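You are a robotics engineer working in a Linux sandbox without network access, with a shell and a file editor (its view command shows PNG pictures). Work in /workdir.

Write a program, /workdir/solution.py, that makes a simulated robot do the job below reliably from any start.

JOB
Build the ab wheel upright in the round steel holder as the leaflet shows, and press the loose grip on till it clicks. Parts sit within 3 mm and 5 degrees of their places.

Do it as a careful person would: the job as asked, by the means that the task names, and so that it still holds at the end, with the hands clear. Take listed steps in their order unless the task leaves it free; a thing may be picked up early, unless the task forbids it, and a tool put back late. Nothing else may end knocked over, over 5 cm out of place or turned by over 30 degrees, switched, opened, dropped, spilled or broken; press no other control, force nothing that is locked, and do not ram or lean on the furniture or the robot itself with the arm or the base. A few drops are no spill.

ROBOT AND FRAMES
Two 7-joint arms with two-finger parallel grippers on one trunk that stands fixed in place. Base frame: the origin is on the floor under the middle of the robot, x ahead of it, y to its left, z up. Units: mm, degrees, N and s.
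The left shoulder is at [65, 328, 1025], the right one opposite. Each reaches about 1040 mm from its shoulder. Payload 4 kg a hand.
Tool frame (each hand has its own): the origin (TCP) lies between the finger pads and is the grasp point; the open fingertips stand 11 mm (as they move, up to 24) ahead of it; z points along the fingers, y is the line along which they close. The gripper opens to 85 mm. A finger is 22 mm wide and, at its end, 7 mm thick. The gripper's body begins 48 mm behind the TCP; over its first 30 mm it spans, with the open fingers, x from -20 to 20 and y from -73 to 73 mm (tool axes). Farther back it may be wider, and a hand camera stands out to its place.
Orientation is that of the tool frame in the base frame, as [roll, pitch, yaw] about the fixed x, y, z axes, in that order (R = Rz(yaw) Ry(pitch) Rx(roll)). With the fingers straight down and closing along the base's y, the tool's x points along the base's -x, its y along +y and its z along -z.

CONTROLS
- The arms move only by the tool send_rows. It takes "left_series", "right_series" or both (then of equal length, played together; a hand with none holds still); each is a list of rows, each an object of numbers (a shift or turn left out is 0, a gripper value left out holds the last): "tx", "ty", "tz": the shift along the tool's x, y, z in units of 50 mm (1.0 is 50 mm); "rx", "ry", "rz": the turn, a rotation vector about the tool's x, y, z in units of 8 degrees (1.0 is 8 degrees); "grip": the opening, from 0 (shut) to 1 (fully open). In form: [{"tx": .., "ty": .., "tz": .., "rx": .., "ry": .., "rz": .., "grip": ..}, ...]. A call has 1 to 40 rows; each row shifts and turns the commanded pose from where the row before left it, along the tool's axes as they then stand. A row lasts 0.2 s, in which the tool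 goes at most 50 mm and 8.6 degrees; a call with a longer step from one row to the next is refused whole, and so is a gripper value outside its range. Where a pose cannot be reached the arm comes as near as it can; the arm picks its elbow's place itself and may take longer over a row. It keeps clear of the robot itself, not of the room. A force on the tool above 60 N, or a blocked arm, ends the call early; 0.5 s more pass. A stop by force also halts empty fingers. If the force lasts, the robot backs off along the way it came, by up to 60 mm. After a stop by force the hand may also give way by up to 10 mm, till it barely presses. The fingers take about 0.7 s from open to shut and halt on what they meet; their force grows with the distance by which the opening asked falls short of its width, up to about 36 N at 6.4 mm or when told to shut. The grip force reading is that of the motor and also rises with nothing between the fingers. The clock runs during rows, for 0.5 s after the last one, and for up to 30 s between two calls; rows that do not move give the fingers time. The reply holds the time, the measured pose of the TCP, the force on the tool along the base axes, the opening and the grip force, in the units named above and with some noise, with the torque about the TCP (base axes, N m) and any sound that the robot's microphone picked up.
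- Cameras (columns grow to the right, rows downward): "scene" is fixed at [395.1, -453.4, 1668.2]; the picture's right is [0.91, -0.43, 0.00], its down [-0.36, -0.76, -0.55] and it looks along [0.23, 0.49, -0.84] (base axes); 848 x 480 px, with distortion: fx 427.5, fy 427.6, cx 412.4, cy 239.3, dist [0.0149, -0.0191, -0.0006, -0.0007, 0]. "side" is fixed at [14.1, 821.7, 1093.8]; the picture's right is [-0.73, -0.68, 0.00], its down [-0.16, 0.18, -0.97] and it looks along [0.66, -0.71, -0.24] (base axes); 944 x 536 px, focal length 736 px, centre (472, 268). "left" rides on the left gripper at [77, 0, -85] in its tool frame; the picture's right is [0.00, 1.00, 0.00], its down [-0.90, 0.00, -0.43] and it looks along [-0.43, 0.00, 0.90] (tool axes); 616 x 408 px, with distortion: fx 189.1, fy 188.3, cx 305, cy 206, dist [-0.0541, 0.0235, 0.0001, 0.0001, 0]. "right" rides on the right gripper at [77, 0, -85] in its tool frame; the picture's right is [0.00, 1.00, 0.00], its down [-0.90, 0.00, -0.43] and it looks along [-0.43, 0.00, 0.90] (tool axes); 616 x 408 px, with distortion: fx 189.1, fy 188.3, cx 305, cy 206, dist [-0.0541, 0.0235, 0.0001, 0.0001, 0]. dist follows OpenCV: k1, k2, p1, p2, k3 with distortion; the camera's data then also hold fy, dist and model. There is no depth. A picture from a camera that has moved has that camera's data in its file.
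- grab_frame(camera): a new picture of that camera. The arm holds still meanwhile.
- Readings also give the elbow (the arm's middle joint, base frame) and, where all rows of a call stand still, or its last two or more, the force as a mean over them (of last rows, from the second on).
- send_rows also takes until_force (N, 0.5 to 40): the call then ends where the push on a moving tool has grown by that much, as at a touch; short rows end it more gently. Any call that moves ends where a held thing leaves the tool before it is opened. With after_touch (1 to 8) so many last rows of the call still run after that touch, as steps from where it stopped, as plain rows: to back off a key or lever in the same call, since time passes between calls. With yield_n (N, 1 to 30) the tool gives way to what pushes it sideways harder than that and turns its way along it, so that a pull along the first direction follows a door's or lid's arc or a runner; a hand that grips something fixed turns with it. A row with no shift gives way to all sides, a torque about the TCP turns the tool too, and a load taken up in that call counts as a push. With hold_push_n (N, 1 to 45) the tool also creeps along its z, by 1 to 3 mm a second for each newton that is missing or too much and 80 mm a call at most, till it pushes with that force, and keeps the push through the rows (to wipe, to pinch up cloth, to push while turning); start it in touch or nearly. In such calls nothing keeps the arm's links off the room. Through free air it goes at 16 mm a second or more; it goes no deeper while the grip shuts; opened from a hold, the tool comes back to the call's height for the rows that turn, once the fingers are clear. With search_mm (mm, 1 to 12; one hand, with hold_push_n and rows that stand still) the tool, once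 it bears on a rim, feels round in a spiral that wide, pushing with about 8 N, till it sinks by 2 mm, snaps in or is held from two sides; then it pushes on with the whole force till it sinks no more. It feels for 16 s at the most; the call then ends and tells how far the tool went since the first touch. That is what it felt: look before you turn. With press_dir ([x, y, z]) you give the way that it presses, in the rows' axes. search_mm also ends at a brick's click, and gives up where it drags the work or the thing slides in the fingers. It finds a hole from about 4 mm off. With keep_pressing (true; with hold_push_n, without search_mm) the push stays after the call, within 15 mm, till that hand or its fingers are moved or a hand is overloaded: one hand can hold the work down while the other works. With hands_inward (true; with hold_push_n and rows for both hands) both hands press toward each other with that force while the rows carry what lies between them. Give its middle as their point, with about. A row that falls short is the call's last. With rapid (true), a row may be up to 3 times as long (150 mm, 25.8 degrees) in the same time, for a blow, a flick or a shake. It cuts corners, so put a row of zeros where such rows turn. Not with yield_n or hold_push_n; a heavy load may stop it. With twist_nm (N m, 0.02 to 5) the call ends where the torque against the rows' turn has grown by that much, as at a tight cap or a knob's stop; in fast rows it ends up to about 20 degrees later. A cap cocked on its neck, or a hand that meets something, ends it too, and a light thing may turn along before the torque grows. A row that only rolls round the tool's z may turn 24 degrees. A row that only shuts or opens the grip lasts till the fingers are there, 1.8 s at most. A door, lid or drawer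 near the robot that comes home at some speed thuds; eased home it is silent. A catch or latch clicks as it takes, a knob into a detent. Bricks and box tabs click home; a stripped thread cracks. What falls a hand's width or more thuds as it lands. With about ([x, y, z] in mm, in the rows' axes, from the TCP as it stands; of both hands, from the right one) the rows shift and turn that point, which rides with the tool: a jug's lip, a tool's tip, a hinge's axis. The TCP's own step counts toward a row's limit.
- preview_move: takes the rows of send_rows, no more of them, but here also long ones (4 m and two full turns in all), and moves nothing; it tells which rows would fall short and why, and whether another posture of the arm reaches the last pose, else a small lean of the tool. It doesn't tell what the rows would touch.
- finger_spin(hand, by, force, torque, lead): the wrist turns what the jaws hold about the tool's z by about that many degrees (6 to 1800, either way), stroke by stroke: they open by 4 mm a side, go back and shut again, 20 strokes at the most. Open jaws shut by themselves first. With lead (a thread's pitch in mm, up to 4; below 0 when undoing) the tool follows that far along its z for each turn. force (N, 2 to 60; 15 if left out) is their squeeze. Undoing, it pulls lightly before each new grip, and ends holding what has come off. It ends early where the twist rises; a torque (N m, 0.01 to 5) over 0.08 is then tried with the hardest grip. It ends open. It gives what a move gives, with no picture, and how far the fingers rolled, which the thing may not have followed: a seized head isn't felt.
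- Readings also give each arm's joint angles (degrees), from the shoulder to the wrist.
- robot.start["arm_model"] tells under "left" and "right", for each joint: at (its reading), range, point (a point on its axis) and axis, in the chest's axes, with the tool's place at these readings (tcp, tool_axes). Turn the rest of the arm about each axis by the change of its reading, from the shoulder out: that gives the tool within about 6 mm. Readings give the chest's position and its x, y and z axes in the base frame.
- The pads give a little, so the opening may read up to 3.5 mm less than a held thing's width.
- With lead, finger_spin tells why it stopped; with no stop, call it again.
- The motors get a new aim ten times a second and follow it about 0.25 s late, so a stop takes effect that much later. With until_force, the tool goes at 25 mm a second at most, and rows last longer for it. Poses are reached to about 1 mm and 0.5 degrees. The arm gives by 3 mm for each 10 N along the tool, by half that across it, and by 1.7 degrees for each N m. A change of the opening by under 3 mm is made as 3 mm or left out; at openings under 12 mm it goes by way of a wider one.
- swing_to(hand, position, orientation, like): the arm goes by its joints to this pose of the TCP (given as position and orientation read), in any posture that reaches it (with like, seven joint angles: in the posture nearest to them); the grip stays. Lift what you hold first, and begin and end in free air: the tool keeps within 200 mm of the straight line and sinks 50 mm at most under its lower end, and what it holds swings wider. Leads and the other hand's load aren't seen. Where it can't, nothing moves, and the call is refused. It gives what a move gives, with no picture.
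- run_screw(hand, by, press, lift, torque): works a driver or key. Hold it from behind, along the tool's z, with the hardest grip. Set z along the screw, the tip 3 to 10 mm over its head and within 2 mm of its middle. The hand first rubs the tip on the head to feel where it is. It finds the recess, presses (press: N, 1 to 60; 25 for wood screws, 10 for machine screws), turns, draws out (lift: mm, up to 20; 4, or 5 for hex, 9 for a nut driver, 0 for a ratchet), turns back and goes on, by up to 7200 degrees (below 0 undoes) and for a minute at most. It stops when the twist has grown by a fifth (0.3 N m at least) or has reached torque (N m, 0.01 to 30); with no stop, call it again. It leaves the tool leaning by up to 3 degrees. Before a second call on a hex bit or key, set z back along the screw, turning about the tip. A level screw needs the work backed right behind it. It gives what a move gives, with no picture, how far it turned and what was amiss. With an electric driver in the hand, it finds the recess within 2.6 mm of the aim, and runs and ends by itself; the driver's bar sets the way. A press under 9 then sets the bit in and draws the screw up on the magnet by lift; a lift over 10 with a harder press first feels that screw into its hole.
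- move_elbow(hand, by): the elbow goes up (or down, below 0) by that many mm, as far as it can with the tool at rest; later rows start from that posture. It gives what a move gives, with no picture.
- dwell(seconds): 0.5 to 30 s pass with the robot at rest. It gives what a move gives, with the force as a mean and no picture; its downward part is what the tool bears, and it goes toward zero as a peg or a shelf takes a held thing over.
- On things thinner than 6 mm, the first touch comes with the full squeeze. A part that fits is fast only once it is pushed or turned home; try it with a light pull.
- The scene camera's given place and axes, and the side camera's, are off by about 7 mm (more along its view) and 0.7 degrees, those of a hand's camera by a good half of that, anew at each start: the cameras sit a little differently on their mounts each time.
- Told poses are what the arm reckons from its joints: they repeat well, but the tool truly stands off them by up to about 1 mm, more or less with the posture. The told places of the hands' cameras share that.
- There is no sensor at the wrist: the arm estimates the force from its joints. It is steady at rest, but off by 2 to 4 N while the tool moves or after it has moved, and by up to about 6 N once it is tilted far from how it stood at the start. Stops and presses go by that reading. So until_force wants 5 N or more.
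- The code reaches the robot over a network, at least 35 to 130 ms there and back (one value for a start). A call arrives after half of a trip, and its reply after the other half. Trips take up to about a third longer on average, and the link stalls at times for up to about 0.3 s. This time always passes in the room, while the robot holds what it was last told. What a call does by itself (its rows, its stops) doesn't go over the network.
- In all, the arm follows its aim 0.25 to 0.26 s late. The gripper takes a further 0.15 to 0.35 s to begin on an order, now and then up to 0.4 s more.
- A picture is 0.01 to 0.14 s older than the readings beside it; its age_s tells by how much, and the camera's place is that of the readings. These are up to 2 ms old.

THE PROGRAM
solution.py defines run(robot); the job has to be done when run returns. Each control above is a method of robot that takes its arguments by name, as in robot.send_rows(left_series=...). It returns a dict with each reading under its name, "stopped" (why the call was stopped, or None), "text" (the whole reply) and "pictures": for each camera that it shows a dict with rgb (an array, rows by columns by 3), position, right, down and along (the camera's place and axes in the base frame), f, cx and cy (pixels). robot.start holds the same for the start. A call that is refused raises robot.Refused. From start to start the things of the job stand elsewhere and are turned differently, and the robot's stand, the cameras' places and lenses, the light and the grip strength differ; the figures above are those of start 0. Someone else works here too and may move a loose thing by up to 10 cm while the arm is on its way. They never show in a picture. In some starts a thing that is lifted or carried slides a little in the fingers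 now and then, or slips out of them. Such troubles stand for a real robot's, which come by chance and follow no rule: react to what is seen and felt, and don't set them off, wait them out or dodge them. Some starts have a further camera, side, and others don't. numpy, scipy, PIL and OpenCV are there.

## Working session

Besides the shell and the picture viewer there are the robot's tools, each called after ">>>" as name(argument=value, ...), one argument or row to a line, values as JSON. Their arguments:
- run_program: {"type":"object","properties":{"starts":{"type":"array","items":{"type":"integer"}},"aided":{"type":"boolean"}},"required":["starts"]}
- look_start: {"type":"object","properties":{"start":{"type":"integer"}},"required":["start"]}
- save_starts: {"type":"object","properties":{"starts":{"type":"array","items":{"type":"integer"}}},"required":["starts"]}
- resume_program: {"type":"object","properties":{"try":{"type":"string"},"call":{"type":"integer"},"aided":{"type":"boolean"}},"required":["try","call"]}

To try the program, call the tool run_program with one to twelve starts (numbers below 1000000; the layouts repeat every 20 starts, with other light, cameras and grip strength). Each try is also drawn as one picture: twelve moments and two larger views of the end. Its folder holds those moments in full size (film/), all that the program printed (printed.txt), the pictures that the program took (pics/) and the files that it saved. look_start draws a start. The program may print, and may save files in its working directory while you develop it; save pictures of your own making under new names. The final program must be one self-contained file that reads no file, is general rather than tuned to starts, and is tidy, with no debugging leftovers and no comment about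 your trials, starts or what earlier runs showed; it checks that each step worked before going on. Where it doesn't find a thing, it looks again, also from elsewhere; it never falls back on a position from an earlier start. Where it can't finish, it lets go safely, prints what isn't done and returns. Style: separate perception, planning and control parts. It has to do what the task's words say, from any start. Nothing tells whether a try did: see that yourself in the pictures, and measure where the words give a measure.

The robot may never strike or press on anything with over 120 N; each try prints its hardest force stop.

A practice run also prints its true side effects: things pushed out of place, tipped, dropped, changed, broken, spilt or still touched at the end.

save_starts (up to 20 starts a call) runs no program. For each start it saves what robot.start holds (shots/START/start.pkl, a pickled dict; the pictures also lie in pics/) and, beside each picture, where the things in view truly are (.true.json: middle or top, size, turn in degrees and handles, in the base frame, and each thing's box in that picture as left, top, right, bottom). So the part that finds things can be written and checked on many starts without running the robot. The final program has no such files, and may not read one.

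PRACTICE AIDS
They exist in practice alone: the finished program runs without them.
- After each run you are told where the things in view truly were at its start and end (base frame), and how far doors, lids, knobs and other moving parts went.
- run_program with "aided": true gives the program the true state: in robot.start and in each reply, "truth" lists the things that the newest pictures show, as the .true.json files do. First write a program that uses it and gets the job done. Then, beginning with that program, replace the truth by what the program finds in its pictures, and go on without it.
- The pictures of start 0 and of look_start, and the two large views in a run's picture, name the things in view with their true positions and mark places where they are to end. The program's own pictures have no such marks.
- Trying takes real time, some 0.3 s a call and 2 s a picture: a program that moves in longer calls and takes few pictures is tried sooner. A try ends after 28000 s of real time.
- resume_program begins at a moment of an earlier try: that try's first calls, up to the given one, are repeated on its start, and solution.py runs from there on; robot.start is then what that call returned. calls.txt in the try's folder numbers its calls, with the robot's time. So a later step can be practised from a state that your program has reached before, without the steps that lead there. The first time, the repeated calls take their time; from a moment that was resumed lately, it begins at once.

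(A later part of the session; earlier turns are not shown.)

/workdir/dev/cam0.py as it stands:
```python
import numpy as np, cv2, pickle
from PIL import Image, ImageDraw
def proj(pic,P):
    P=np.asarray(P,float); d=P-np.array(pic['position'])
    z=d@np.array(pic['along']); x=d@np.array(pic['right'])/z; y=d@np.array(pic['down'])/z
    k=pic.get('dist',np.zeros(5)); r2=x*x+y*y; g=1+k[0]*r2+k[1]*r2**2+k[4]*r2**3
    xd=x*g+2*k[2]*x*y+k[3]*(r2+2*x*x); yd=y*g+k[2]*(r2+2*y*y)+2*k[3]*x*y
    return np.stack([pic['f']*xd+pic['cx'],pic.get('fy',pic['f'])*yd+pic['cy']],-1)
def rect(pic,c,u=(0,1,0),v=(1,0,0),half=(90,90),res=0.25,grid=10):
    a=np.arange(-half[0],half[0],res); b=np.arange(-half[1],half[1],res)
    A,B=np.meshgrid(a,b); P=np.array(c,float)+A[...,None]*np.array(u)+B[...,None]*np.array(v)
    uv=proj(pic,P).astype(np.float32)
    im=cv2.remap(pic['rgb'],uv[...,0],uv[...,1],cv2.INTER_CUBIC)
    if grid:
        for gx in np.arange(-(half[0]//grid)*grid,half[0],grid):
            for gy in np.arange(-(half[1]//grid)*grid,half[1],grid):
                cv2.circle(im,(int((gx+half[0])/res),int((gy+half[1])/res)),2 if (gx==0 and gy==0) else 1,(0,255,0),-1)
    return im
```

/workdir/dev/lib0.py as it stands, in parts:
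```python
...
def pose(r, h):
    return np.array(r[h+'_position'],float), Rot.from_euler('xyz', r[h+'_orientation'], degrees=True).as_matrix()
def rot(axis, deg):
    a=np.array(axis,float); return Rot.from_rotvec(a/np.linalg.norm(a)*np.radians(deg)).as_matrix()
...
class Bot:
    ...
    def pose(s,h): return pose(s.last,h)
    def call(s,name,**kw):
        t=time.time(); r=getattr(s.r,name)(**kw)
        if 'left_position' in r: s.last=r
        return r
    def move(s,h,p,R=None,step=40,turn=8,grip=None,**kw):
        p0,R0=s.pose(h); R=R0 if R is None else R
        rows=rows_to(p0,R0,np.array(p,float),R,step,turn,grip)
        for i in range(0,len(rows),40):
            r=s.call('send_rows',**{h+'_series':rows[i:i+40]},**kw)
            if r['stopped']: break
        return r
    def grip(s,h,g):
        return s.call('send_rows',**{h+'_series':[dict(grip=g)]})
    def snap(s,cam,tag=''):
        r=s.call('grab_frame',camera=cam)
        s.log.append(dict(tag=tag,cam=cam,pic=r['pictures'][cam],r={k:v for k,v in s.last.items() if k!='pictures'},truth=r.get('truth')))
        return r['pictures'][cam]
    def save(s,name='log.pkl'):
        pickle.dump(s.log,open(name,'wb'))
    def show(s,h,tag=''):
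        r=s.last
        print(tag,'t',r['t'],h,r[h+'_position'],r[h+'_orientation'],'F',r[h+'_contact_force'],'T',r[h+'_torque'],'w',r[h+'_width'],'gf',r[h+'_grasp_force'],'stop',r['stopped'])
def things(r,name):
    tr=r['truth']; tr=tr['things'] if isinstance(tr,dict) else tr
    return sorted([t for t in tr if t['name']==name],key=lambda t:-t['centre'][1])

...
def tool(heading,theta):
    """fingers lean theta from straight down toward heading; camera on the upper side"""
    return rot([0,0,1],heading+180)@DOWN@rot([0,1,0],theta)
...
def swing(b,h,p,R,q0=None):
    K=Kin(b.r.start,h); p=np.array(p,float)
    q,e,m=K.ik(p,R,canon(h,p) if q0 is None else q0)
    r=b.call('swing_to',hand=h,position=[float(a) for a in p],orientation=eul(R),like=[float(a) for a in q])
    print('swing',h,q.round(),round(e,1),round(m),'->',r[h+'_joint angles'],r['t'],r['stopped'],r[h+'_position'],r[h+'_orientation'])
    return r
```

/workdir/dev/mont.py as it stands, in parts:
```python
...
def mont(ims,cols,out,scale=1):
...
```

>>> run_program(
  starts=[0],
  aided=true,
)

```text
start 0: the program crashed; ended at 16 s after 3 calls; force stops 0; side effects: none; picture: runs/003_start0/film.png
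truly, at the start (base frame, mm): steel axle holder middle [584.0, 102.0, 791.0], turned -100.0 degrees; ab wheel axle middle [652.0, 384.0, 789.0], turned 0.0 degrees; collar middle [565.0, 481.0, 771.0], turned -90.0 degrees; spoked wheel middle [527.0, 345.0, 777.0], turned -90.0 degrees; spacer middle [485.0, 479.0, 771.0], turned -90.0 degrees; spoked wheel middle [533.0, -116.0, 777.0], turned -90.0 degrees; collar middle [571.0, -253.0, 771.0], turned -90.0 degrees; loose foam grip middle [491.0, -253.0, 814.0], turned -90.0 degrees; left ab wheel parts tray middle [565.0, 385.0, 774.0], turned -90.0 degrees; right ab wheel parts tray middle [571.0, -161.0, 772.0], turned -90.0 degrees
truly, at the end (base frame, mm): steel axle holder middle [584.0, 102.0, 791.0], turned -100.0 degrees; ab wheel axle middle [652.0, 384.0, 789.0], turned 0.0 degrees; collar middle [565.0, 481.0, 771.0], turned -90.0 degrees; spoked wheel middle [527.0, 345.0, 777.0], turned -90.0 degrees; spacer middle [485.0, 479.0, 771.0], turned -90.0 degrees; spoked wheel middle [533.0, -116.0, 777.0], turned -90.0 degrees; collar middle [571.0, -253.0, 771.0], turned -90.0 degrees; loose foam grip middle [491.0, -253.0, 814.0], turned -90.0 degrees; right ab wheel parts tray middle [571.0, -161.0, 772.0], turned -90.0 degrees; left ab wheel parts tray middle [565.0, 385.0, 774.0], turned -90.0 degrees; table box left latch middle [787.0, -477.0, 879.0], turned to 148.0 degrees (shut 0.0, open 150.0); ab wheel leaflet middle [917.0, 56.0, 893.0], turned -74.0 degrees
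truly, parts that move: table box left latch turns from 0 (shut) to 150 (open) degrees: 148 at the start, 148 to 148 on the way, 148 at the end
swing right [ 8. 13. -4. 91.  1. 76. 18.] 0.0 41 -> [9.4, 13.1, -2.7, 90.8, 0.7, 76.4, 18.0] 6.7 None [450.6, -249.5, 1049.9] [180.0, 0.2, 30.2]
t: 6.7
left_position: [442.6, 385.2, 1089.2]
left_orientation: [-179.9, 0.1, -179.9]
left_contact_force: [0.2, -0.4, 0.2]
left_torque: [0.09, 0.07, -0.02]
left_width: 85.2
left_grasp_force: 0.1
left_joint angles: [117.0, -41.8, 77.1, 88.8, 41.2, 99.4, 144.1]
left_elbow: [194.0, 571.0, 1343.0]
right_position: [450.6, -249.5, 1049.9]
right_orientation: [180.0, 0.2, 30.2]
right_contact_force: [1.5, 1.7, -0.7]
right_torque: [-0.26, 0.24, 0.03]
right_width: 85.2
right_grasp_force: 0.0
right_joint angles: [9.4, 13.1, -2.7, 90.8, 0.7, 76.4, 18.0]
right_elbow: [154.9, -319.9, 1434.8]
chest position: [0.1, 0.1, 1025.0]
chest axes: [[1.0, 0.0, 0.0], [0.0, 1.0, 0.0], [0.0, 0.0, 1.0]]
swing left [ 25.  25.   4.  83.  -2.  72. -20.] 0.0 45 -> [24.5, 24.6, 3.6, 83.4, -1.4, 71.9, -20.7] 15.9 None [500.0, 150.3, 1000.3] [-179.9, -0.2, -0.1]
Traceback (most recent call last):
  File "solution.py", line 95, in run
    swing(b,'right',[500,-10,1000],tool(90,115))
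    ~~~~~^^^^^^^^^^^^^^^^^^^^^^^^^^^^^^^^^^^^^^^
  File "solution.py", line 88, in swing
    r=b.call('swing_to',hand=h,position=[float(a) for a in p],orientation=eul(R),like=[float(a) for a in q])
  File "solution.py", line 27, in call
    t=time.time(); r=getattr(s.r,name)(**kw)
                     ~~~~~~~~~~~~~~~~~^^^^^^
Refused: it found no way there; nothing moved
```

```bash
cd /workdir; cat > dev/e2.py <<'E'
def run(robot):
    b=Bot(robot)
    swing(b,'left',[560,20,950],tool(-70,90))
    p,R0=b.pose('left')
    c=p+R0@[0,0,-60]
    Rr=tool(40,25.5)
    pr=c+[0,0,230]-Rr@[77,0,-85]
    swing(b,'right',pr,Rr)
    b.snap('right','front_85')
    b.grip('left',0.42); b.show('left'); b.snap('right','front_36'); b.snap('left','self36')
    b.move('left',p,R0@rot([0,0,1],90)); b.show('left')
    b.snap('right','side_36')
    b.grip('left',0.19); b.show('left'); b.snap('right','side_16'); b.snap('left','self16')
    b.move('left',p,R0@rot([0,0,1],179)); b.show('left')
    b.snap('right','back_16')
    b.grip('left',0.0); b.show('left'); b.snap('right','back_0'); b.snap('left','self0')
    b.grip('left',0.42); b.show('left'); b.snap('right','back_36')
    b.grip('left',0.7); b.show('left'); b.snap('right','back_60')
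    b.grip('left',1); b.show('left'); b.snap('right','back_85')
    b.snap('side','sideview'); b.snap('scene','sceneview')
    b.save()
E
cat dev/lib0.py dev/e2.py > solution.py
```

```text
(no output)
```

>>> run_program(
  starts=[0],
  aided=true,
)

```text
start 0: the program ran to its end; ended at 33 s after 24 calls; force stops 0; side effects: none; picture: runs/004_start0/film.png
truly, at the start (base frame, mm): steel axle holder middle [584.0, 102.0, 791.0], turned -100.0 degrees; ab wheel axle middle [652.0, 384.0, 789.0], turned 0.0 degrees; collar middle [565.0, 481.0, 771.0], turned -90.0 degrees; spoked wheel middle [527.0, 345.0, 777.0], turned -90.0 degrees; spacer middle [485.0, 479.0, 771.0], turned -90.0 degrees; spoked wheel middle [533.0, -116.0, 777.0], turned -90.0 degrees; collar middle [571.0, -253.0, 771.0], turned -90.0 degrees; loose foam grip middle [491.0, -253.0, 814.0], turned -90.0 degrees; left ab wheel parts tray middle [565.0, 385.0, 774.0], turned -90.0 degrees; right ab wheel parts tray middle [571.0, -161.0, 772.0], turned -90.0 degrees
truly, at the end (base frame, mm): steel axle holder middle [584.0, 102.0, 791.0], turned -100.0 degrees; ab wheel axle middle [652.0, 384.0, 789.0], turned 0.0 degrees; collar middle [565.0, 481.0, 771.0], turned -90.0 degrees; spoked wheel middle [527.0, 345.0, 777.0], turned -90.0 degrees; spacer middle [485.0, 479.0, 771.0], turned -90.0 degrees; spoked wheel middle [533.0, -116.0, 777.0], turned -90.0 degrees; collar middle [571.0, -253.0, 771.0], turned -90.0 degrees; loose foam grip middle [491.0, -253.0, 814.0], turned -90.0 degrees; right ab wheel parts tray middle [571.0, -161.0, 772.0], turned -90.0 degrees; ab wheel leaflet middle [917.0, 56.0, 893.0], turned -74.0 degrees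; left ab wheel parts tray middle [565.0, 385.0, 774.0], turned -90.0 degrees
solution.py:93: UserWarning: Gimbal lock detected. Setting third angle to zero since it is not possible to uniquely determine all angles.
  swing(b,'left',[560,20,950],tool(-70,90))
swing left [-41. 102. -84. 114.  24.  -3.  79.] 0.0 24 -> [-41.4, 101.4, -84.0, 114.1, 22.3, -3.5, 80.6] 10.6 None [560.3, 20.0, 950.2] [-131.3, -90.0, -118.6]
swing right [40. 22.  0. 81.  0. 52. -0.] 0.0 64 -> [39.9, 21.6, -0.5, 80.6, 0.4, 52.1, -0.3] 18.1 None [514.5, 55.7, 1070.3] [179.9, -25.6, 40.2]
 t 19.7 left [560.3, 19.9, 950.3] [-132.7, -89.9, -117.2] F [1.0, 2.1, -1.6] T [0.08, -0.23, -0.57] w 36.0 gf 0.0 stop None
 t 22.8 left [560.1, 20.2, 950.7] [-90.1, 0.0, -160.2] F [0.5, 1.5, -1.3] T [0.28, -0.25, -0.56] w 36.0 gf 0.0 stop None
 t 24.0 left [560.1, 19.9, 950.2] [-90.2, -0.1, -160.2] F [0.8, 1.8, -1.9] T [0.2, -0.27, -0.64] w 16.0 gf 0.0 stop None
 t 27.6 left [560.1, 19.5, 950.5] [-74.6, 89.0, -144.3] F [1.2, 2.2, -1.5] T [0.18, -0.17, -0.75] w 16.0 gf 0.0 stop None
 t 29.0 left [560.0, 19.5, 950.3] [-75.0, 88.9, -144.6] F [1.3, 2.3, -1.8] T [0.16, -0.18, -0.75] w 0.0 gf 27.0 stop None
 t 30.4 left [560.0, 19.5, 950.3] [-75.0, 88.9, -144.7] F [1.2, 2.3, -1.7] T [0.15, -0.18, -0.75] w 36.0 gf 0.1 stop None
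 t 31.6 left [560.0, 19.5, 950.3] [-75.0, 88.9, -144.6] F [1.2, 2.3, -1.7] T [0.16, -0.19, -0.74] w 60.0 gf 0.0 stop None
 t 32.8 left [560.0, 19.5, 950.3] [-75.0, 88.9, -144.6] F [1.2, 2.1, -1.7] T [0.17, -0.18, -0.73] w 84.8 gf 0.1 stop None
```

```bash
cd /workdir; python3 -c "
import sys; sys.path.insert(0,'dev')
from cam0 import *; from mont import mont; from lib0 import pose
L={e['tag']:e for e in pickle.load(open('runs/004_start0/log.pkl','rb'))}
ims=[]
for t,ax in (('side_36',0),('front_36',1),('back_16',1),('back_85',1)):
    e=L[t]; p,R=pose(e['r'],'left')
    im=rect(e['pic'],p+R@[0,0,-70],u=R[:,2],v=R[:,ax],half=(110,110),res=0.3)
    cv2.circle(im,(int(180/0.3),int(110/0.3)),5,(255,0,0),-1)
    ims.append((255*(im/255.)**0.6).astype(np.uint8))
mont(ims,2,'v/m.png')
"
```

```text
(no output)
```

View /workdir/v/m.png

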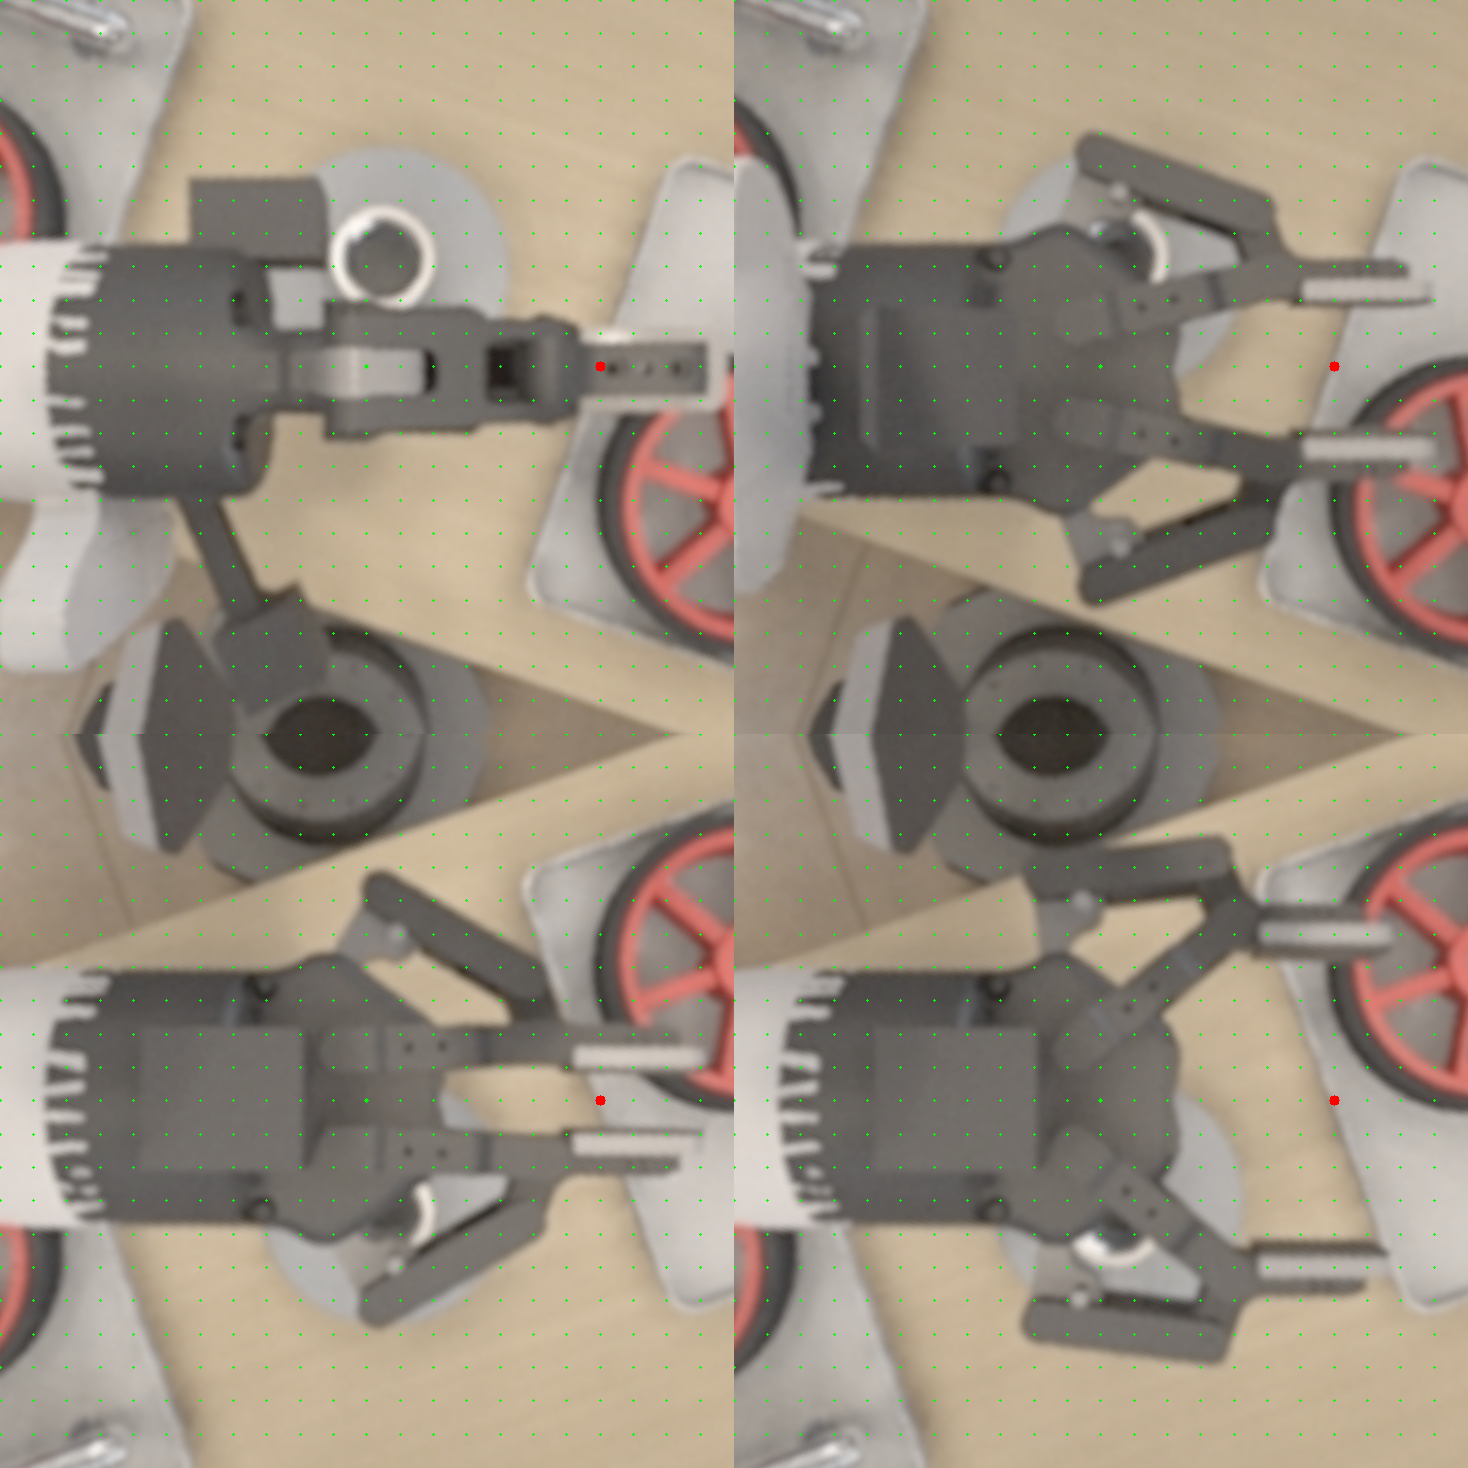

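```bash
cd /workdir; cat >> dev/lib0.py <<'E'
def tipz(w): return 24-57.15*(1-np.sqrt(1-(-0.103+w/2/57.15)**2))
def tr(b,name,near=None):
    r=b.call('grab_frame',camera='scene'); T=things(r,name)
    for t in T: print('   truth',t['name'],t['centre'],t['yaw'],t['tilt'],t['foot_top_z'])
    return T
def snapt(b,cam,tag,names):
    b.snap(cam,tag)
    for t in b.log[-1]['truth']:
        if t['name'] in names: print('   truth',tag,t['name'],t['centre'],t['yaw'],t['tilt'],t['foot_top_z'])
UP=np.array([0,0,1.])
def hv(h): return np.array([np.cos(np.radians(h)),np.sin(np.radians(h)),0])
E
cat > dev/e3.py <<'E'
def ring(b,h,c,D,name,hd0,hd1,H,seat):
    R=tool(hd0,45); corner=np.array([-11,0,tipz(D)])
    p=np.array([c[0],c[1],764+2.5])-R@corner
    g=R.T@(np.array([c[0],c[1],764])-p)
    b.move(h,[p[0],p[1],1080]); b.move(h,p+[0,0,120],R,grip=(D+18)/85); b.show(h,'over')
    b.move(h,p+[0,0,50],R); b.snap(h,name+'_hover')
    b.move(h,p,R,step=12); b.show(h,'at'); 
    b.grip(h,0); b.show(h,'shut'); snapt(b,h,name+'_held',[name])
    b.move(h,[p[0],p[1],1080],step=25); b.show(h,'up')
    R1=tool(hd1,45)
    b.move(h,np.array([H[0],H[1],1060])-R1@g,R1,step=30); b.show(h,'above')
    b.move(h,np.array([H[0],H[1],1025])-R1@g,R1,step=10); snapt(b,h,name+'_above',[name,'ab wheel axle'])
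    b.move(h,np.array([H[0],H[1],998])-R1@g,R1,step=2,until_force=6); b.show(h,'engaged'); snapt(b,h,name+'_eng',[name,'ab wheel axle'])
    b.move(h,np.array([H[0],H[1],seat+4])-R1@g,R1,step=5,until_force=8); b.show(h,'seat'); snapt(b,h,name+'_seat',[name,'ab wheel axle'])
    b.grip(h,(D+14)/85)
    p,R=b.pose(h); b.move(h,p-R[:,2]*70,step=15); b.show(h,'back');  p,R=b.pose(h); b.move(h,[p[0],p[1],1080])
    snapt(b,h,name+'_done',[name,'ab wheel axle'])
def wheel(b,h,c,hd0,hd1,H,seat):
    name='spoked wheel'
    R=tool(hd0,30); corner=np.array([-11,0,tipz(10)])
    p=np.array([c[0],c[1],790-18])-43.5*hv(hd0)-R@corner
    g=R.T@(np.array([c[0],c[1],764])-p)
    b.move(h,[p[0],p[1],1080]); b.move(h,p+[0,0,120],R,grip=20/85); b.show(h,'over')
    b.move(h,p-R[:,2]*50,R); b.snap(h,name+'_hover')
    b.move(h,p,R,step=5,until_force=8); b.show(h,'at'); 
    b.grip(h,0); b.show(h,'shut'); snapt(b,h,name+'_held',[name])
    b.move(h,[p[0],p[1],1080],step=20); b.show(h,'up'); snapt(b,h,name+'_up',[name])
    R1=tool(hd1,30)
    b.move(h,np.array([H[0],H[1],1060])-R1@g,R1,step=30); b.show(h,'above')
    b.move(h,np.array([H[0],H[1],1025])-R1@g,R1,step=10); snapt(b,h,name+'_above',[name,'ab wheel axle'])
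    b.move(h,np.array([H[0],H[1],990])-R1@g,R1,step=2,until_force=6); b.show(h,'engaged'); snapt(b,h,name+'_eng',[name,'ab wheel axle'])
    b.move(h,np.array([H[0],H[1],seat+2])-R1@g,R1,step=5,until_force=8); b.show(h,'seat'); snapt(b,h,name+'_seat',[name,'ab wheel axle'])
    b.grip(h,20/85)
    p,R=b.pose(h); b.move(h,p-R[:,2]*70,step=15); b.show(h,'back');  p,R=b.pose(h); b.move(h,[p[0],p[1],1080])
    snapt(b,h,name+'_done',[name,'ab wheel axle'])
def run(robot):
    b=Bot(robot); st=robot.start
    H=things(st,'steel axle holder')[0]['centre']
    W=things(st,'spoked wheel'); C=things(st,'collar'); S=things(st,'spacer')[0]; G=things(st,'loose foam grip')[0]; A=things(st,'ab wheel axle')[0]
    swing(b,'right',[480,-280,1100],tool(0,25)); b.snap('right','survey')
    swing(b,'left',[480,280,1100],tool(0,25)); b.snap('left','survey')
    h='left'; a=np.array(A['centre'])+[0,0,0.5]
    R=tool(-90,-20); p=a-R@[0,0,12]
    b.move(h,p+[0,0,100],R,grip=40/85); b.show(h,'over'); b.snap(h,'axle_hover')
    b.move(h,p,R,step=10); b.show(h,'at')
    b.grip(h,0); b.show(h,'shut'); snapt(b,h,'axle_held',['ab wheel axle'])
    b.move(h,p+[0,0,250],step=20); b.show(h,'up')
    R1=tool(-70,70)
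    def at(z): return np.array([H[0],H[1],z+121.5])-R1@[0,0,12]
    b.move(h,at(900),R1,step=25,turn=6); b.show(h,'above')
    b.move(h,at(835),R1,step=15); b.show(h,'above'); snapt(b,h,'axle_above',['ab wheel axle'])
    b.move('right',[H[0]-110,H[1]-90,900],tool(35,50)); b.show('right','obs'); b.snap('right','axle_obs')
    b.move(h,at(760),R1,step=2.5,until_force=8); b.show(h,'in'); snapt(b,h,'axle_in',['ab wheel axle','steel axle holder'])
    b.grip(h,0.6); snapt(b,'right','axle_free',['ab wheel axle','steel axle holder'])
    p,R=b.pose(h); b.move(h,p-R[:,2]*70,step=15); p,R=b.pose(h); b.move(h,[p[0],p[1],1080])
    b.move('right',[480,-280,1100],tool(0,25))
    ring(b,'left',C[0]['centre'],36,'collar',-60,-65,H,873)
    wheel(b,'left',W[0]['centre'],-30,-65,H,887)
    ring(b,'left',S['centre'],48,'spacer',-70,-65,H,913)
    b.move('left',[480,330,1100],tool(0,25))
    b.save()
E
cat dev/lib0.py dev/e3.py > solution.py
```

```text
(no output)
```

>>> run_program(
  starts=[0],
  aided=true,
)

```text
start 0: the program ran to its end; ended at 140 s after 81 calls; force stops 0; side effects: none; picture: runs/005_start0/film.png
truly, at the start (base frame, mm): steel axle holder middle [584.0, 102.0, 791.0], turned -100.0 degrees; ab wheel axle middle [652.0, 384.0, 789.0], turned 0.0 degrees; collar middle [565.0, 481.0, 771.0], turned -90.0 degrees; spoked wheel middle [527.0, 345.0, 777.0], turned -90.0 degrees; spacer middle [485.0, 479.0, 771.0], turned -90.0 degrees; spoked wheel middle [533.0, -116.0, 777.0], turned -90.0 degrees; collar middle [571.0, -253.0, 771.0], turned -90.0 degrees; loose foam grip middle [491.0, -253.0, 814.0], turned -90.0 degrees; left ab wheel parts tray middle [565.0, 385.0, 774.0], turned -90.0 degrees; right ab wheel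 parts tray middle [571.0, -161.0, 772.0], turned -90.0 degrees
truly, at the end (base frame, mm): steel axle holder middle [584.0, 102.0, 791.0], turned -100.0 degrees; ab wheel axle middle [584.0, 102.0, 895.0], turned -68.0 degrees; collar middle [583.0, 102.0, 882.0], turned -98.0 degrees; spoked wheel middle [584.0, 101.0, 902.0], turned -125.0 degrees; spacer middle [584.0, 101.0, 922.0], turned -85.0 degrees; spoked wheel middle [533.0, -116.0, 777.0], turned -90.0 degrees; collar middle [571.0, -253.0, 771.0], turned -90.0 degrees; loose foam grip middle [491.0, -253.0, 814.0], turned -90.0 degrees; left ab wheel parts tray middle [565.0, 385.0, 774.0], turned -90.0 degrees; right ab wheel parts tray middle [571.0, -161.0, 772.0], turned -90.0 degrees; table box left latch middle [787.0, -477.0, 879.0], turned to 148.0 degrees (shut 0.0, open 150.0)
truly, parts that move: table box left latch turns from 0 (shut) to 150 (open) degrees: 148 at the start, 148 to 148 on the way, 148 at the end
.6 left [564.7, 143.0, 924.1] [180.0, -29.9, -65.1] F [-1.0, -0.4, -0.2] T [0.4, -0.16, -0.01] w 10.0 gf 35.5 stop None
   truth spoked wheel_seat ab wheel axle [584.0, 101.0, 895.0] -68.0 0 [774.0, 1017.0]
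   truth spoked wheel_seat spoked wheel [584.0, 101.0, 902.0] -125.0 0 [889.0, 916.0]
   truth spoked wheel_seat spoked wheel [533.0, -116.0, 777.0] -90.0 0 [764.0, 790.0]
back t 109.3 left [549.7, 175.6, 984.8] [-179.9, -29.9, -65.2] F [0.9, -0.4, -2.4] T [0.04, 0.01, -0.34] w 20.4 gf 0.1 stop None
   truth spoked wheel_done ab wheel axle [584.0, 102.0, 895.0] -68.0 0 [774.0, 1017.0]
   truth spoked wheel_done spoked wheel [584.0, 101.0, 902.0] -125.0 0 [889.0, 915.0]
   truth spoked wheel_done spoked wheel [533.0, -116.0, 777.0] -90.0 0 [764.0, 790.0]
over t 114.2 left [482.4, 485.5, 908.4] [180.0, -44.9, -69.8] F [-0.5, 0.6, -1.8] T [-0.04, -0.18, -0.14] w 66.0 gf 0.0 stop None
at t 116.7 left [483.1, 486.0, 790.0] [179.8, -45.0, -69.7] F [-0.8, 0.7, -0.9] T [0.06, -0.32, -0.27] w 66.0 gf 0.1 stop None
shut t 118.5 left [482.7, 485.9, 790.0] [179.8, -44.9, -69.7] F [0.2, 1.3, -0.5] T [0.03, -0.14, -0.38] w 47.9 gf 36.0 stop None
   truth spacer_held spacer [485.0, 479.0, 771.0] -90.0 0 [764.0, 778.0]
up t 121.5 left [480.7, 485.0, 1080.9] [179.8, -44.9, -69.8] F [0.4, 0.3, -1.8] T [0.01, -0.06, -0.25] w 47.9 gf 36.0 stop None
above t 124.7 left [580.9, 107.8, 1083.9] [-179.5, -44.8, -65.4] F [0.3, 1.0, -1.5] T [0.0, -0.11, -0.32] w 47.9 gf 35.3 stop None
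   truth spacer_above ab wheel axle [584.0, 102.0, 895.0] -68.0 0 [774.0, 1017.0]
   truth spacer_above spacer [584.0, 101.0, 1032.0] -85.0 0 [1024.0, 1039.0]
engaged t 129.4 left [580.9, 108.6, 1023.0] [179.9, -45.1, -65.0] F [-0.9, -0.1, -1.4] T [0.09, -0.38, -0.07] w 47.9 gf 35.8 stop None
   truth spacer_eng ab wheel axle [584.0, 102.0, 895.0] -68.0 0 [774.0, 1017.0]
   truth spacer_eng spacer [584.0, 102.0, 1004.0] -85.0 0 [997.0, 1011.0]
seat t 133.4 left [580.4, 108.4, 941.4] [179.9, -45.1, -64.5] F [0.4, 0.1, -1.7] T [0.03, -0.28, -0.16] w 47.9 gf 35.6 stop None
   truth spacer_seat ab wheel axle [584.0, 102.0, 895.0] -68.0 0 [774.0, 1017.0]
   truth spacer_seat spacer [584.0, 101.0, 922.0] -85.0 0 [915.0, 929.0]
back t 136.5 left [560.1, 153.6, 991.4] [180.0, -45.1, -64.7] F [-1.3, -0.4, -1.2] T [0.09, -0.39, -0.16] w 62.1 gf 0.1 stop None
   truth spacer_done ab wheel axle [584.0, 102.0, 895.0] -68.0 0 [774.0, 1017.0]
   truth spacer_done spacer [584.0, 101.0, 922.0] -85.0 0 [915.0, 929.0]
```

```bash
cd /workdir; head -48 runs/005_start0/printed.txt | cut -c1-170; python3 -c "
import sys; sys.path.insert(0,'dev')
from cam0 import *; from mont import mont
L={e['tag']:e for e in pickle.load(open('runs/005_start0/log.pkl','rb'))}
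mont([L[t]['pic']['rgb'] for t in ['axle_hover','axle_above','axle_obs','collar_hover','collar_above','collar_seat','spoked wheel_hover','spoked wheel_above','spacer_done']],3,'v/m.png')
"
```

```text
swing right [ 10.  -2.  -0. 104.   5.  53. -12.] 0.0 41 -> [20.1, -2.3, 10.2, 104.1, 5.7, 53.6, -12.3] 8.2 None [479.8, -279.8, 1100.4] [180.0, -25.0, 0.0]
swing left [ 10.  -2.  -0. 104.   5.  53. -12.] 0.0 41 -> [19.9, -2.2, 10.0, 104.1, 5.6, 53.6, -12.0] 16.8 None [480.3, 279.8, 1099.9] [180.0, -25.0, -0.2]
over t 20.0 left [652.0, 380.2, 900.8] [179.8, 20.0, -90.0] F [-0.4, 0.6, -0.5] T [-0.12, 0.07, 0.02] w 40.0 gf 0.1 stop None
at t 22.8 left [651.4, 380.7, 801.0] [179.9, 20.1, -89.8] F [0.6, 0.4, 2.0] T [-0.02, 0.21, 0.02] w 40.0 gf 0.1 stop None
shut t 24.1 left [651.7, 380.4, 801.1] [-179.8, 19.9, -89.8] F [0.0, 0.3, 1.7] T [-0.04, 0.05, -0.02] w 18.9 gf 35.8 stop None
   truth axle_held ab wheel axle [651.0, 384.0, 789.0] 0.0 90 [768.0, 811.0]
up t 27.3 left [651.8, 379.5, 1050.7] [-179.9, 19.8, -89.8] F [0.9, 0.6, -3.0] T [-0.04, 0.33, -0.03] w 18.9 gf 36.2 stop None
above t 31.0 left [580.7, 113.1, 1024.8] [-179.6, -69.7, -70.4] F [-0.6, 2.4, -2.3] T [0.09, -0.09, -0.3] w 18.9 gf 36.2 stop None
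above t 32.6 left [580.0, 111.2, 960.4] [-179.7, -69.8, -70.3] F [0.4, 0.9, -1.2] T [0.29, -0.21, -0.52] w 18.9 gf 35.4 stop None
   truth axle_above ab wheel axle [584.0, 100.0, 957.0] -68.0 0 [835.0, 1078.0]
obs t 35.2 right [473.6, 11.5, 900.0] [179.9, -50.2, 35.0] F [-0.8, -1.5, 0.5] T [-0.29, 0.18, 0.11] w 85.2 gf 0.1 stop None
in t 41.6 left [579.9, 112.5, 899.0] [-179.6, -70.4, -70.4] F [0.2, 0.5, 0.2] T [0.16, -0.24, -0.31] w 18.9 gf 35.9 stop stopped in row 29 (left hand): the force on the t
   truth axle_in steel axle holder [584.0, 102.0, 791.0] -100.0 0 [760.0, 822.0]
   truth axle_in ab wheel axle [584.0, 102.0, 895.0] -68.0 0 [774.0, 1017.0]
   truth axle_free steel axle holder [584.0, 102.0, 791.0] -100.0 0 [760.0, 822.0]
   truth axle_free ab wheel axle [584.0, 102.0, 895.0] -68.0 0 [774.0, 1017.0]
over t 54.3 left [560.8, 489.4, 910.3] [-179.5, -44.9, -60.4] F [0.7, 1.6, -1.5] T [-0.11, -0.17, -0.37] w 54.4 gf 0.0 stop None
at t 56.8 left [561.2, 487.8, 790.6] [180.0, -45.1, -59.8] F [-0.1, 0.0, -1.1] T [0.12, -0.09, -0.32] w 54.7 gf 0.1 stop None
shut t 58.1 left [561.1, 487.7, 790.3] [-180.0, -45.0, -59.8] F [0.1, 0.3, -0.8] T [0.11, -0.06, -0.34] w 35.2 gf 35.5 stop None
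   truth collar_held collar [565.0, 481.0, 771.0] -90.0 0 [764.0, 778.0]
   truth collar_held collar [571.0, -253.0, 771.0] -90.0 0 [764.0, 778.0]
up t 61.1 left [561.0, 488.8, 1080.1] [180.0, -45.0, -59.9] F [-0.2, 0.0, -2.1] T [0.09, -0.3, -0.32] w 34.9 gf 36.4 stop None
above t 65.1 left [581.0, 109.8, 1086.1] [179.9, -45.1, -65.0] F [-0.5, 1.4, -1.5] T [-0.23, -0.24, -0.34] w 34.9 gf 36.0 stop None
   truth collar_above ab wheel axle [584.0, 102.0, 895.0] -68.0 0 [774.0, 1017.0]
   truth collar_above collar [583.0, 103.0, 1032.0] -96.0 0 [1025.0, 1039.0]
   truth collar_above collar [571.0, -253.0, 771.0] -90.0 0 [764.0, 778.0]
engaged t 70.6 left [580.4, 109.5, 1025.2] [179.9, -45.1, -64.9] F [1.0, 0.5, -0.4] T [0.05, 0.03, -0.33] w 34.9 gf 36.0 stop None
   truth collar_eng ab wheel axle [584.0, 102.0, 895.0] -68.0 0 [774.0, 1017.0]
   truth collar_eng collar [584.0, 102.0, 1006.0] -96.0 0 [999.0, 1013.0]
   truth collar_eng collar [571.0, -253.0, 771.0] -90.0 0 [764.0, 778.0]
seat t 76.2 left [579.5, 109.6, 903.8] [179.9, -45.1, -64.9] F [0.0, 0.9, -1.2] T [-0.01, -0.28, -0.27] w 34.9 gf 35.8 stop None
   truth collar_seat ab wheel axle [583.0, 102.0, 895.0] -68.0 0 [774.0, 1017.0]
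   truth collar_seat collar [583.0, 102.0, 885.0] -96.0 0 [877.0, 892.0]
   truth collar_seat collar [571.0, -253.0, 771.0] -90.0 0 [764.0, 778.0]
back t 79.7 left [558.5, 152.8, 953.4] [179.9, -45.1, -64.9] F [0.1, 0.4, -2.6] T [-0.14, -0.37, -0.3] w 50.0 gf 0.1 stop None
   truth collar_done ab wheel axle [584.0, 102.0, 895.0] -68.0 0 [774.0, 1017.0]
   truth collar_done collar [583.0, 102.0, 882.0] -97.0 0 [875.0, 889.0]
   truth collar_done collar [571.0, -253.0, 771.0] -90.0 0 [764.0, 778.0]
over t 85.3 left [486.9, 368.8, 918.3] [180.0, -30.0, -30.2] F [0.3, 0.8, -0.7] T [0.0, -0.11, -0.23] w 20.1 gf 0.1 stop None
at t 89.0 left [486.7, 368.1, 798.9] [179.6, -30.0, -29.8] F [-1.4, 1.2, -2.1] T [-0.13, -0.42, -0.3] w 20.1 gf 0.0 stop None
shut t 90.4 left [486.8, 368.2, 799.0] [179.7, -30.0, -29.9] F [-3.1, -0.7, -1.7] T [0.1, -0.51, -0.14] w 10.0 gf 36.1 stop None
   truth spoked wheel_held spoked wheel [527.0, 345.0, 777.0] -90.0 0 [764.0, 790.0]
   truth spoked wheel_held spoked wheel [533.0, -116.0, 777.0] -90.0 0 [764.0, 790.0]
up t 94.0 left [486.3, 367.1, 1080.0] [179.7, -29.8, -29.8] F [-1.0, 0.6, -3.7] T [-0.02, -0.17, -0.25] w 10.0 gf 35.9 stop None
   truth spoked wheel_up spoked wheel [527.0, 344.0, 1058.0] -90.0 0 [1044.0, 1071.0]
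   truth spoked wheel_up spoked wheel [533.0, -116.0, 777.0] -90.0 0 [764.0, 790.0]
above t 96.2 left [566.0, 143.6, 1093.6] [-180.0, -30.2, -64.9] F [-0.5, 2.2, -3.2] T [-0.17, -0.12, -0.26] w 10.0 gf 35.8 stop None
   truth spoked wheel_above ab wheel axle [584.0, 102.0, 895.0] -68.0 0 [774.0, 1017.0]
```

View /workdir/v/m.png

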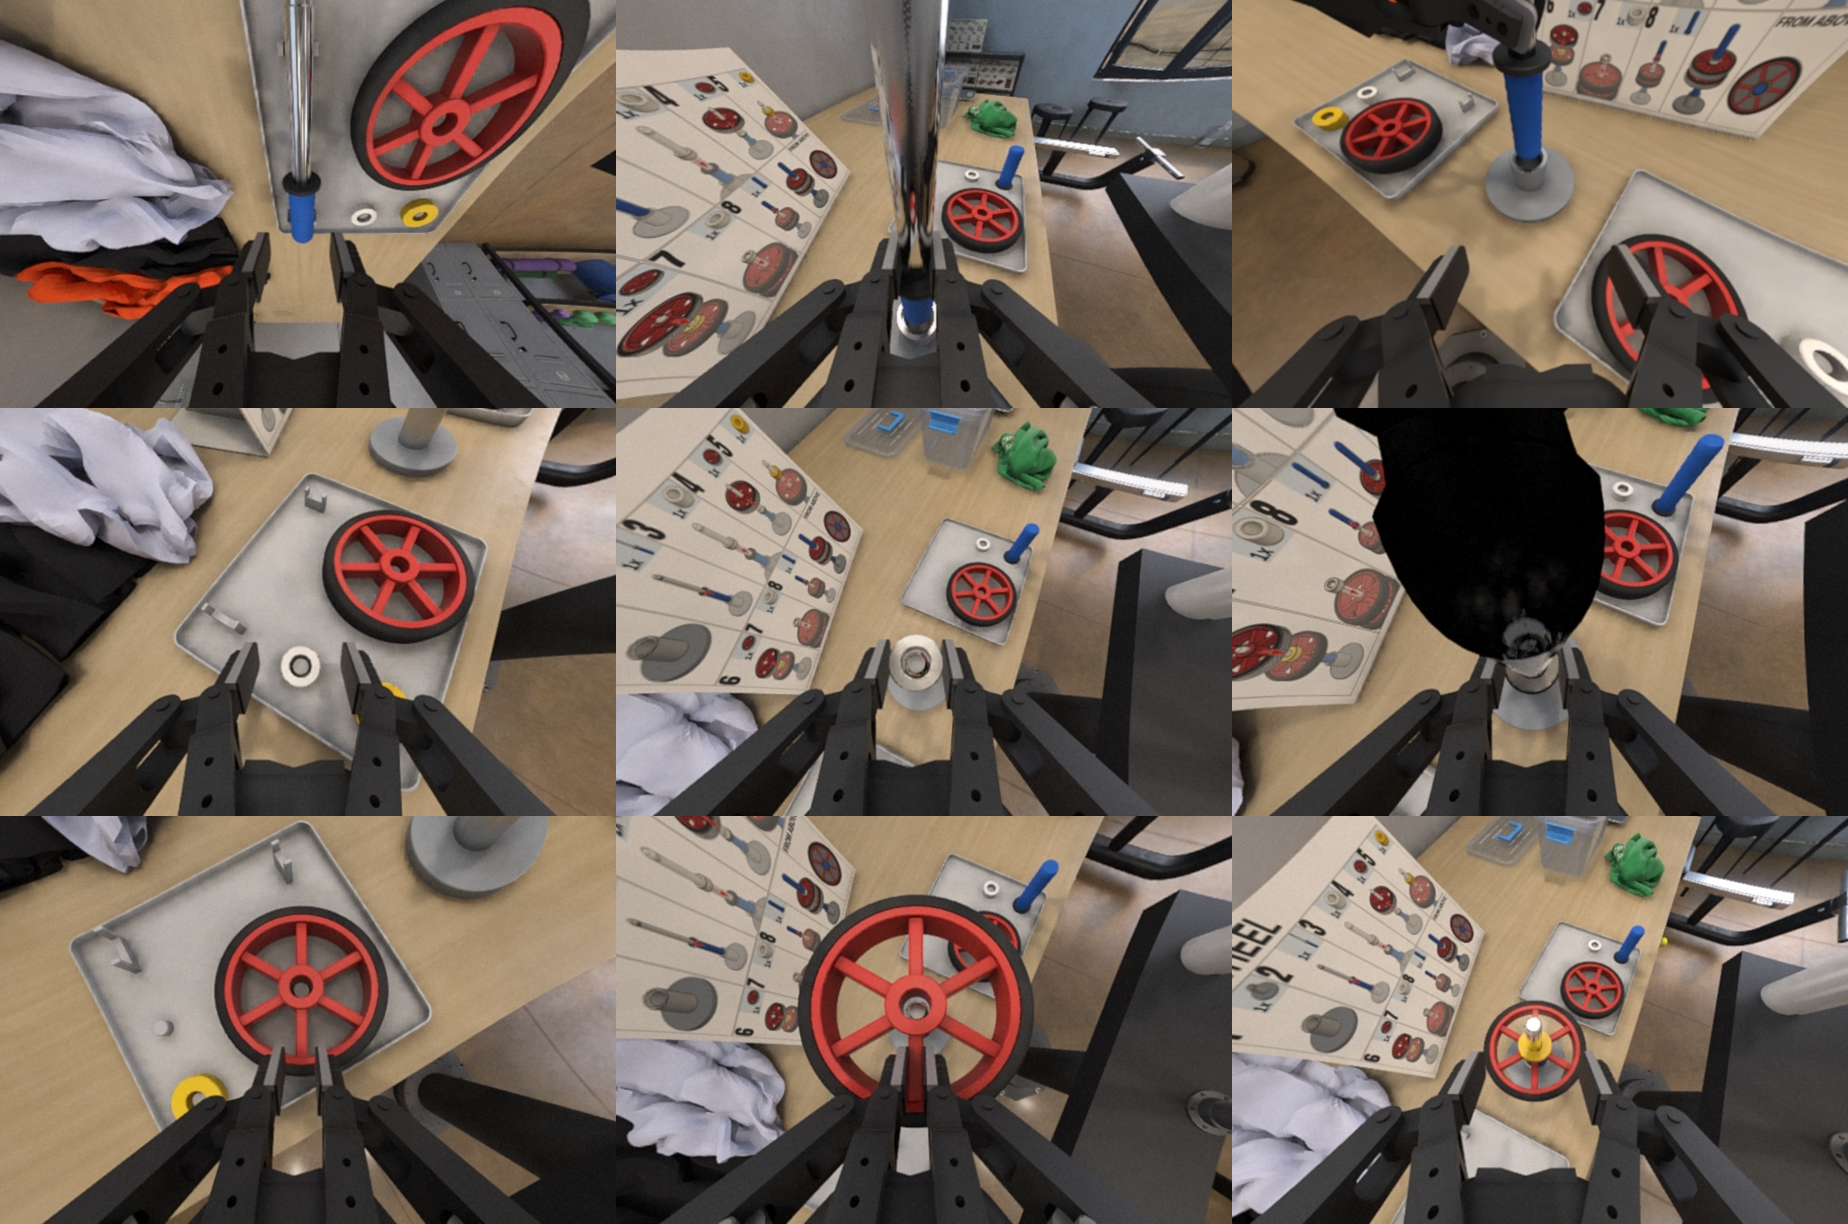

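```bash
cd /workdir; tail -3 runs/005_start0/calls.txt; python3 - <<'E'
s=open('dev/e3.py').read()
s=s[:s.index('def run(')]+'''
def run(robot):
    b=Bot(robot); st=robot.start
    print(list(st))
    H=[584,102]; 
    wheel(b,'right',[533,-116],30,65,H,929)
    ring(b,'right',[571,-253],36,'collar',105,65,H,955)
    h='right'; name='loose foam grip'; c=[491,-253]
    R=tool(30,45); p=np.array([c[0],c[1],764+62])-R@[0,0,12]; g=R.T@(np.array([c[0],c[1],764])-p)
    b.move(h,[p[0],p[1],1080]); b.move(h,p-R[:,2]*90,R,grip=60/85); b.show(h,'over'); b.snap(h,'grip_hover')
    b.move(h,p,R,step=10); b.show(h,'at'); b.grip(h,0); b.show(h,'shut'); snapt(b,h,'grip_held',[name])
    b.move(h,[p[0],p[1],1120],step=20); b.show(h,'up'); snapt(b,h,name+'_up',[name])
    R1=tool(65,45)
    def at(z): return np.array([H[0],H[1],z])-R1@g
    b.move(h,at(1060),R1,step=30); b.show(h,'above')
    print('target',at(1027))
    for i in range(4):
        b.move(h,at(1027),R1,step=10); b.show(h,'above')
    for i in range(3):
        b.call('send_rows',right_series=[{}]); b.show(h,'zero')
    for i in range(4):
        b.call('send_rows',right_series=[dict(ty=0.3/50)]); b.show(h,'0.3')
    for i in range(2):
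        b.move(h,at(1027),R1,step=10); b.show(h,'above')
    snapt(b,h,name+'_above',[name,'ab wheel axle'])
    b.move('left',[H[0]-50,H[1]+130,1030],tool(-65,55)); b.snap('left','grip_obs')
    r=b.move(h,at(960),R1,step=2,until_force=6); b.show(h,'engaged'); print(r['text'][:200]); snapt(b,'left',name+'_eng',[name,'ab wheel axle'])
    for k in range(9):
        p,R=b.pose(h)
        r=b.move(h,p-[0,0,1.5],R1,step=0.5); b.show(h,'press'); print([l for l in r['text'].split('\\n') if not l.startswith(('left','right','chest','t:'))], [k for k in r if not k.startswith(('left','right'))])
        if r[h+'_contact_force'][2]>35: break
    snapt(b,'left',name+'_pressed',[name,'ab wheel axle'])
    b.grip(h,60/85)
    p,R=b.pose(h); b.move(h,p-R[:,2]*90,step=15); b.show(h,'back')
    snapt(b,'left',name+'_done',[name,'ab wheel axle'])
    b.save()
'''
open('dev/e4.py','w').write(s)
E
cat dev/lib0.py dev/e4.py > solution.py
```

```text
79 137.7 s send_rows
80 137.7 s grab_frame
81 140.2 s send_rows
```

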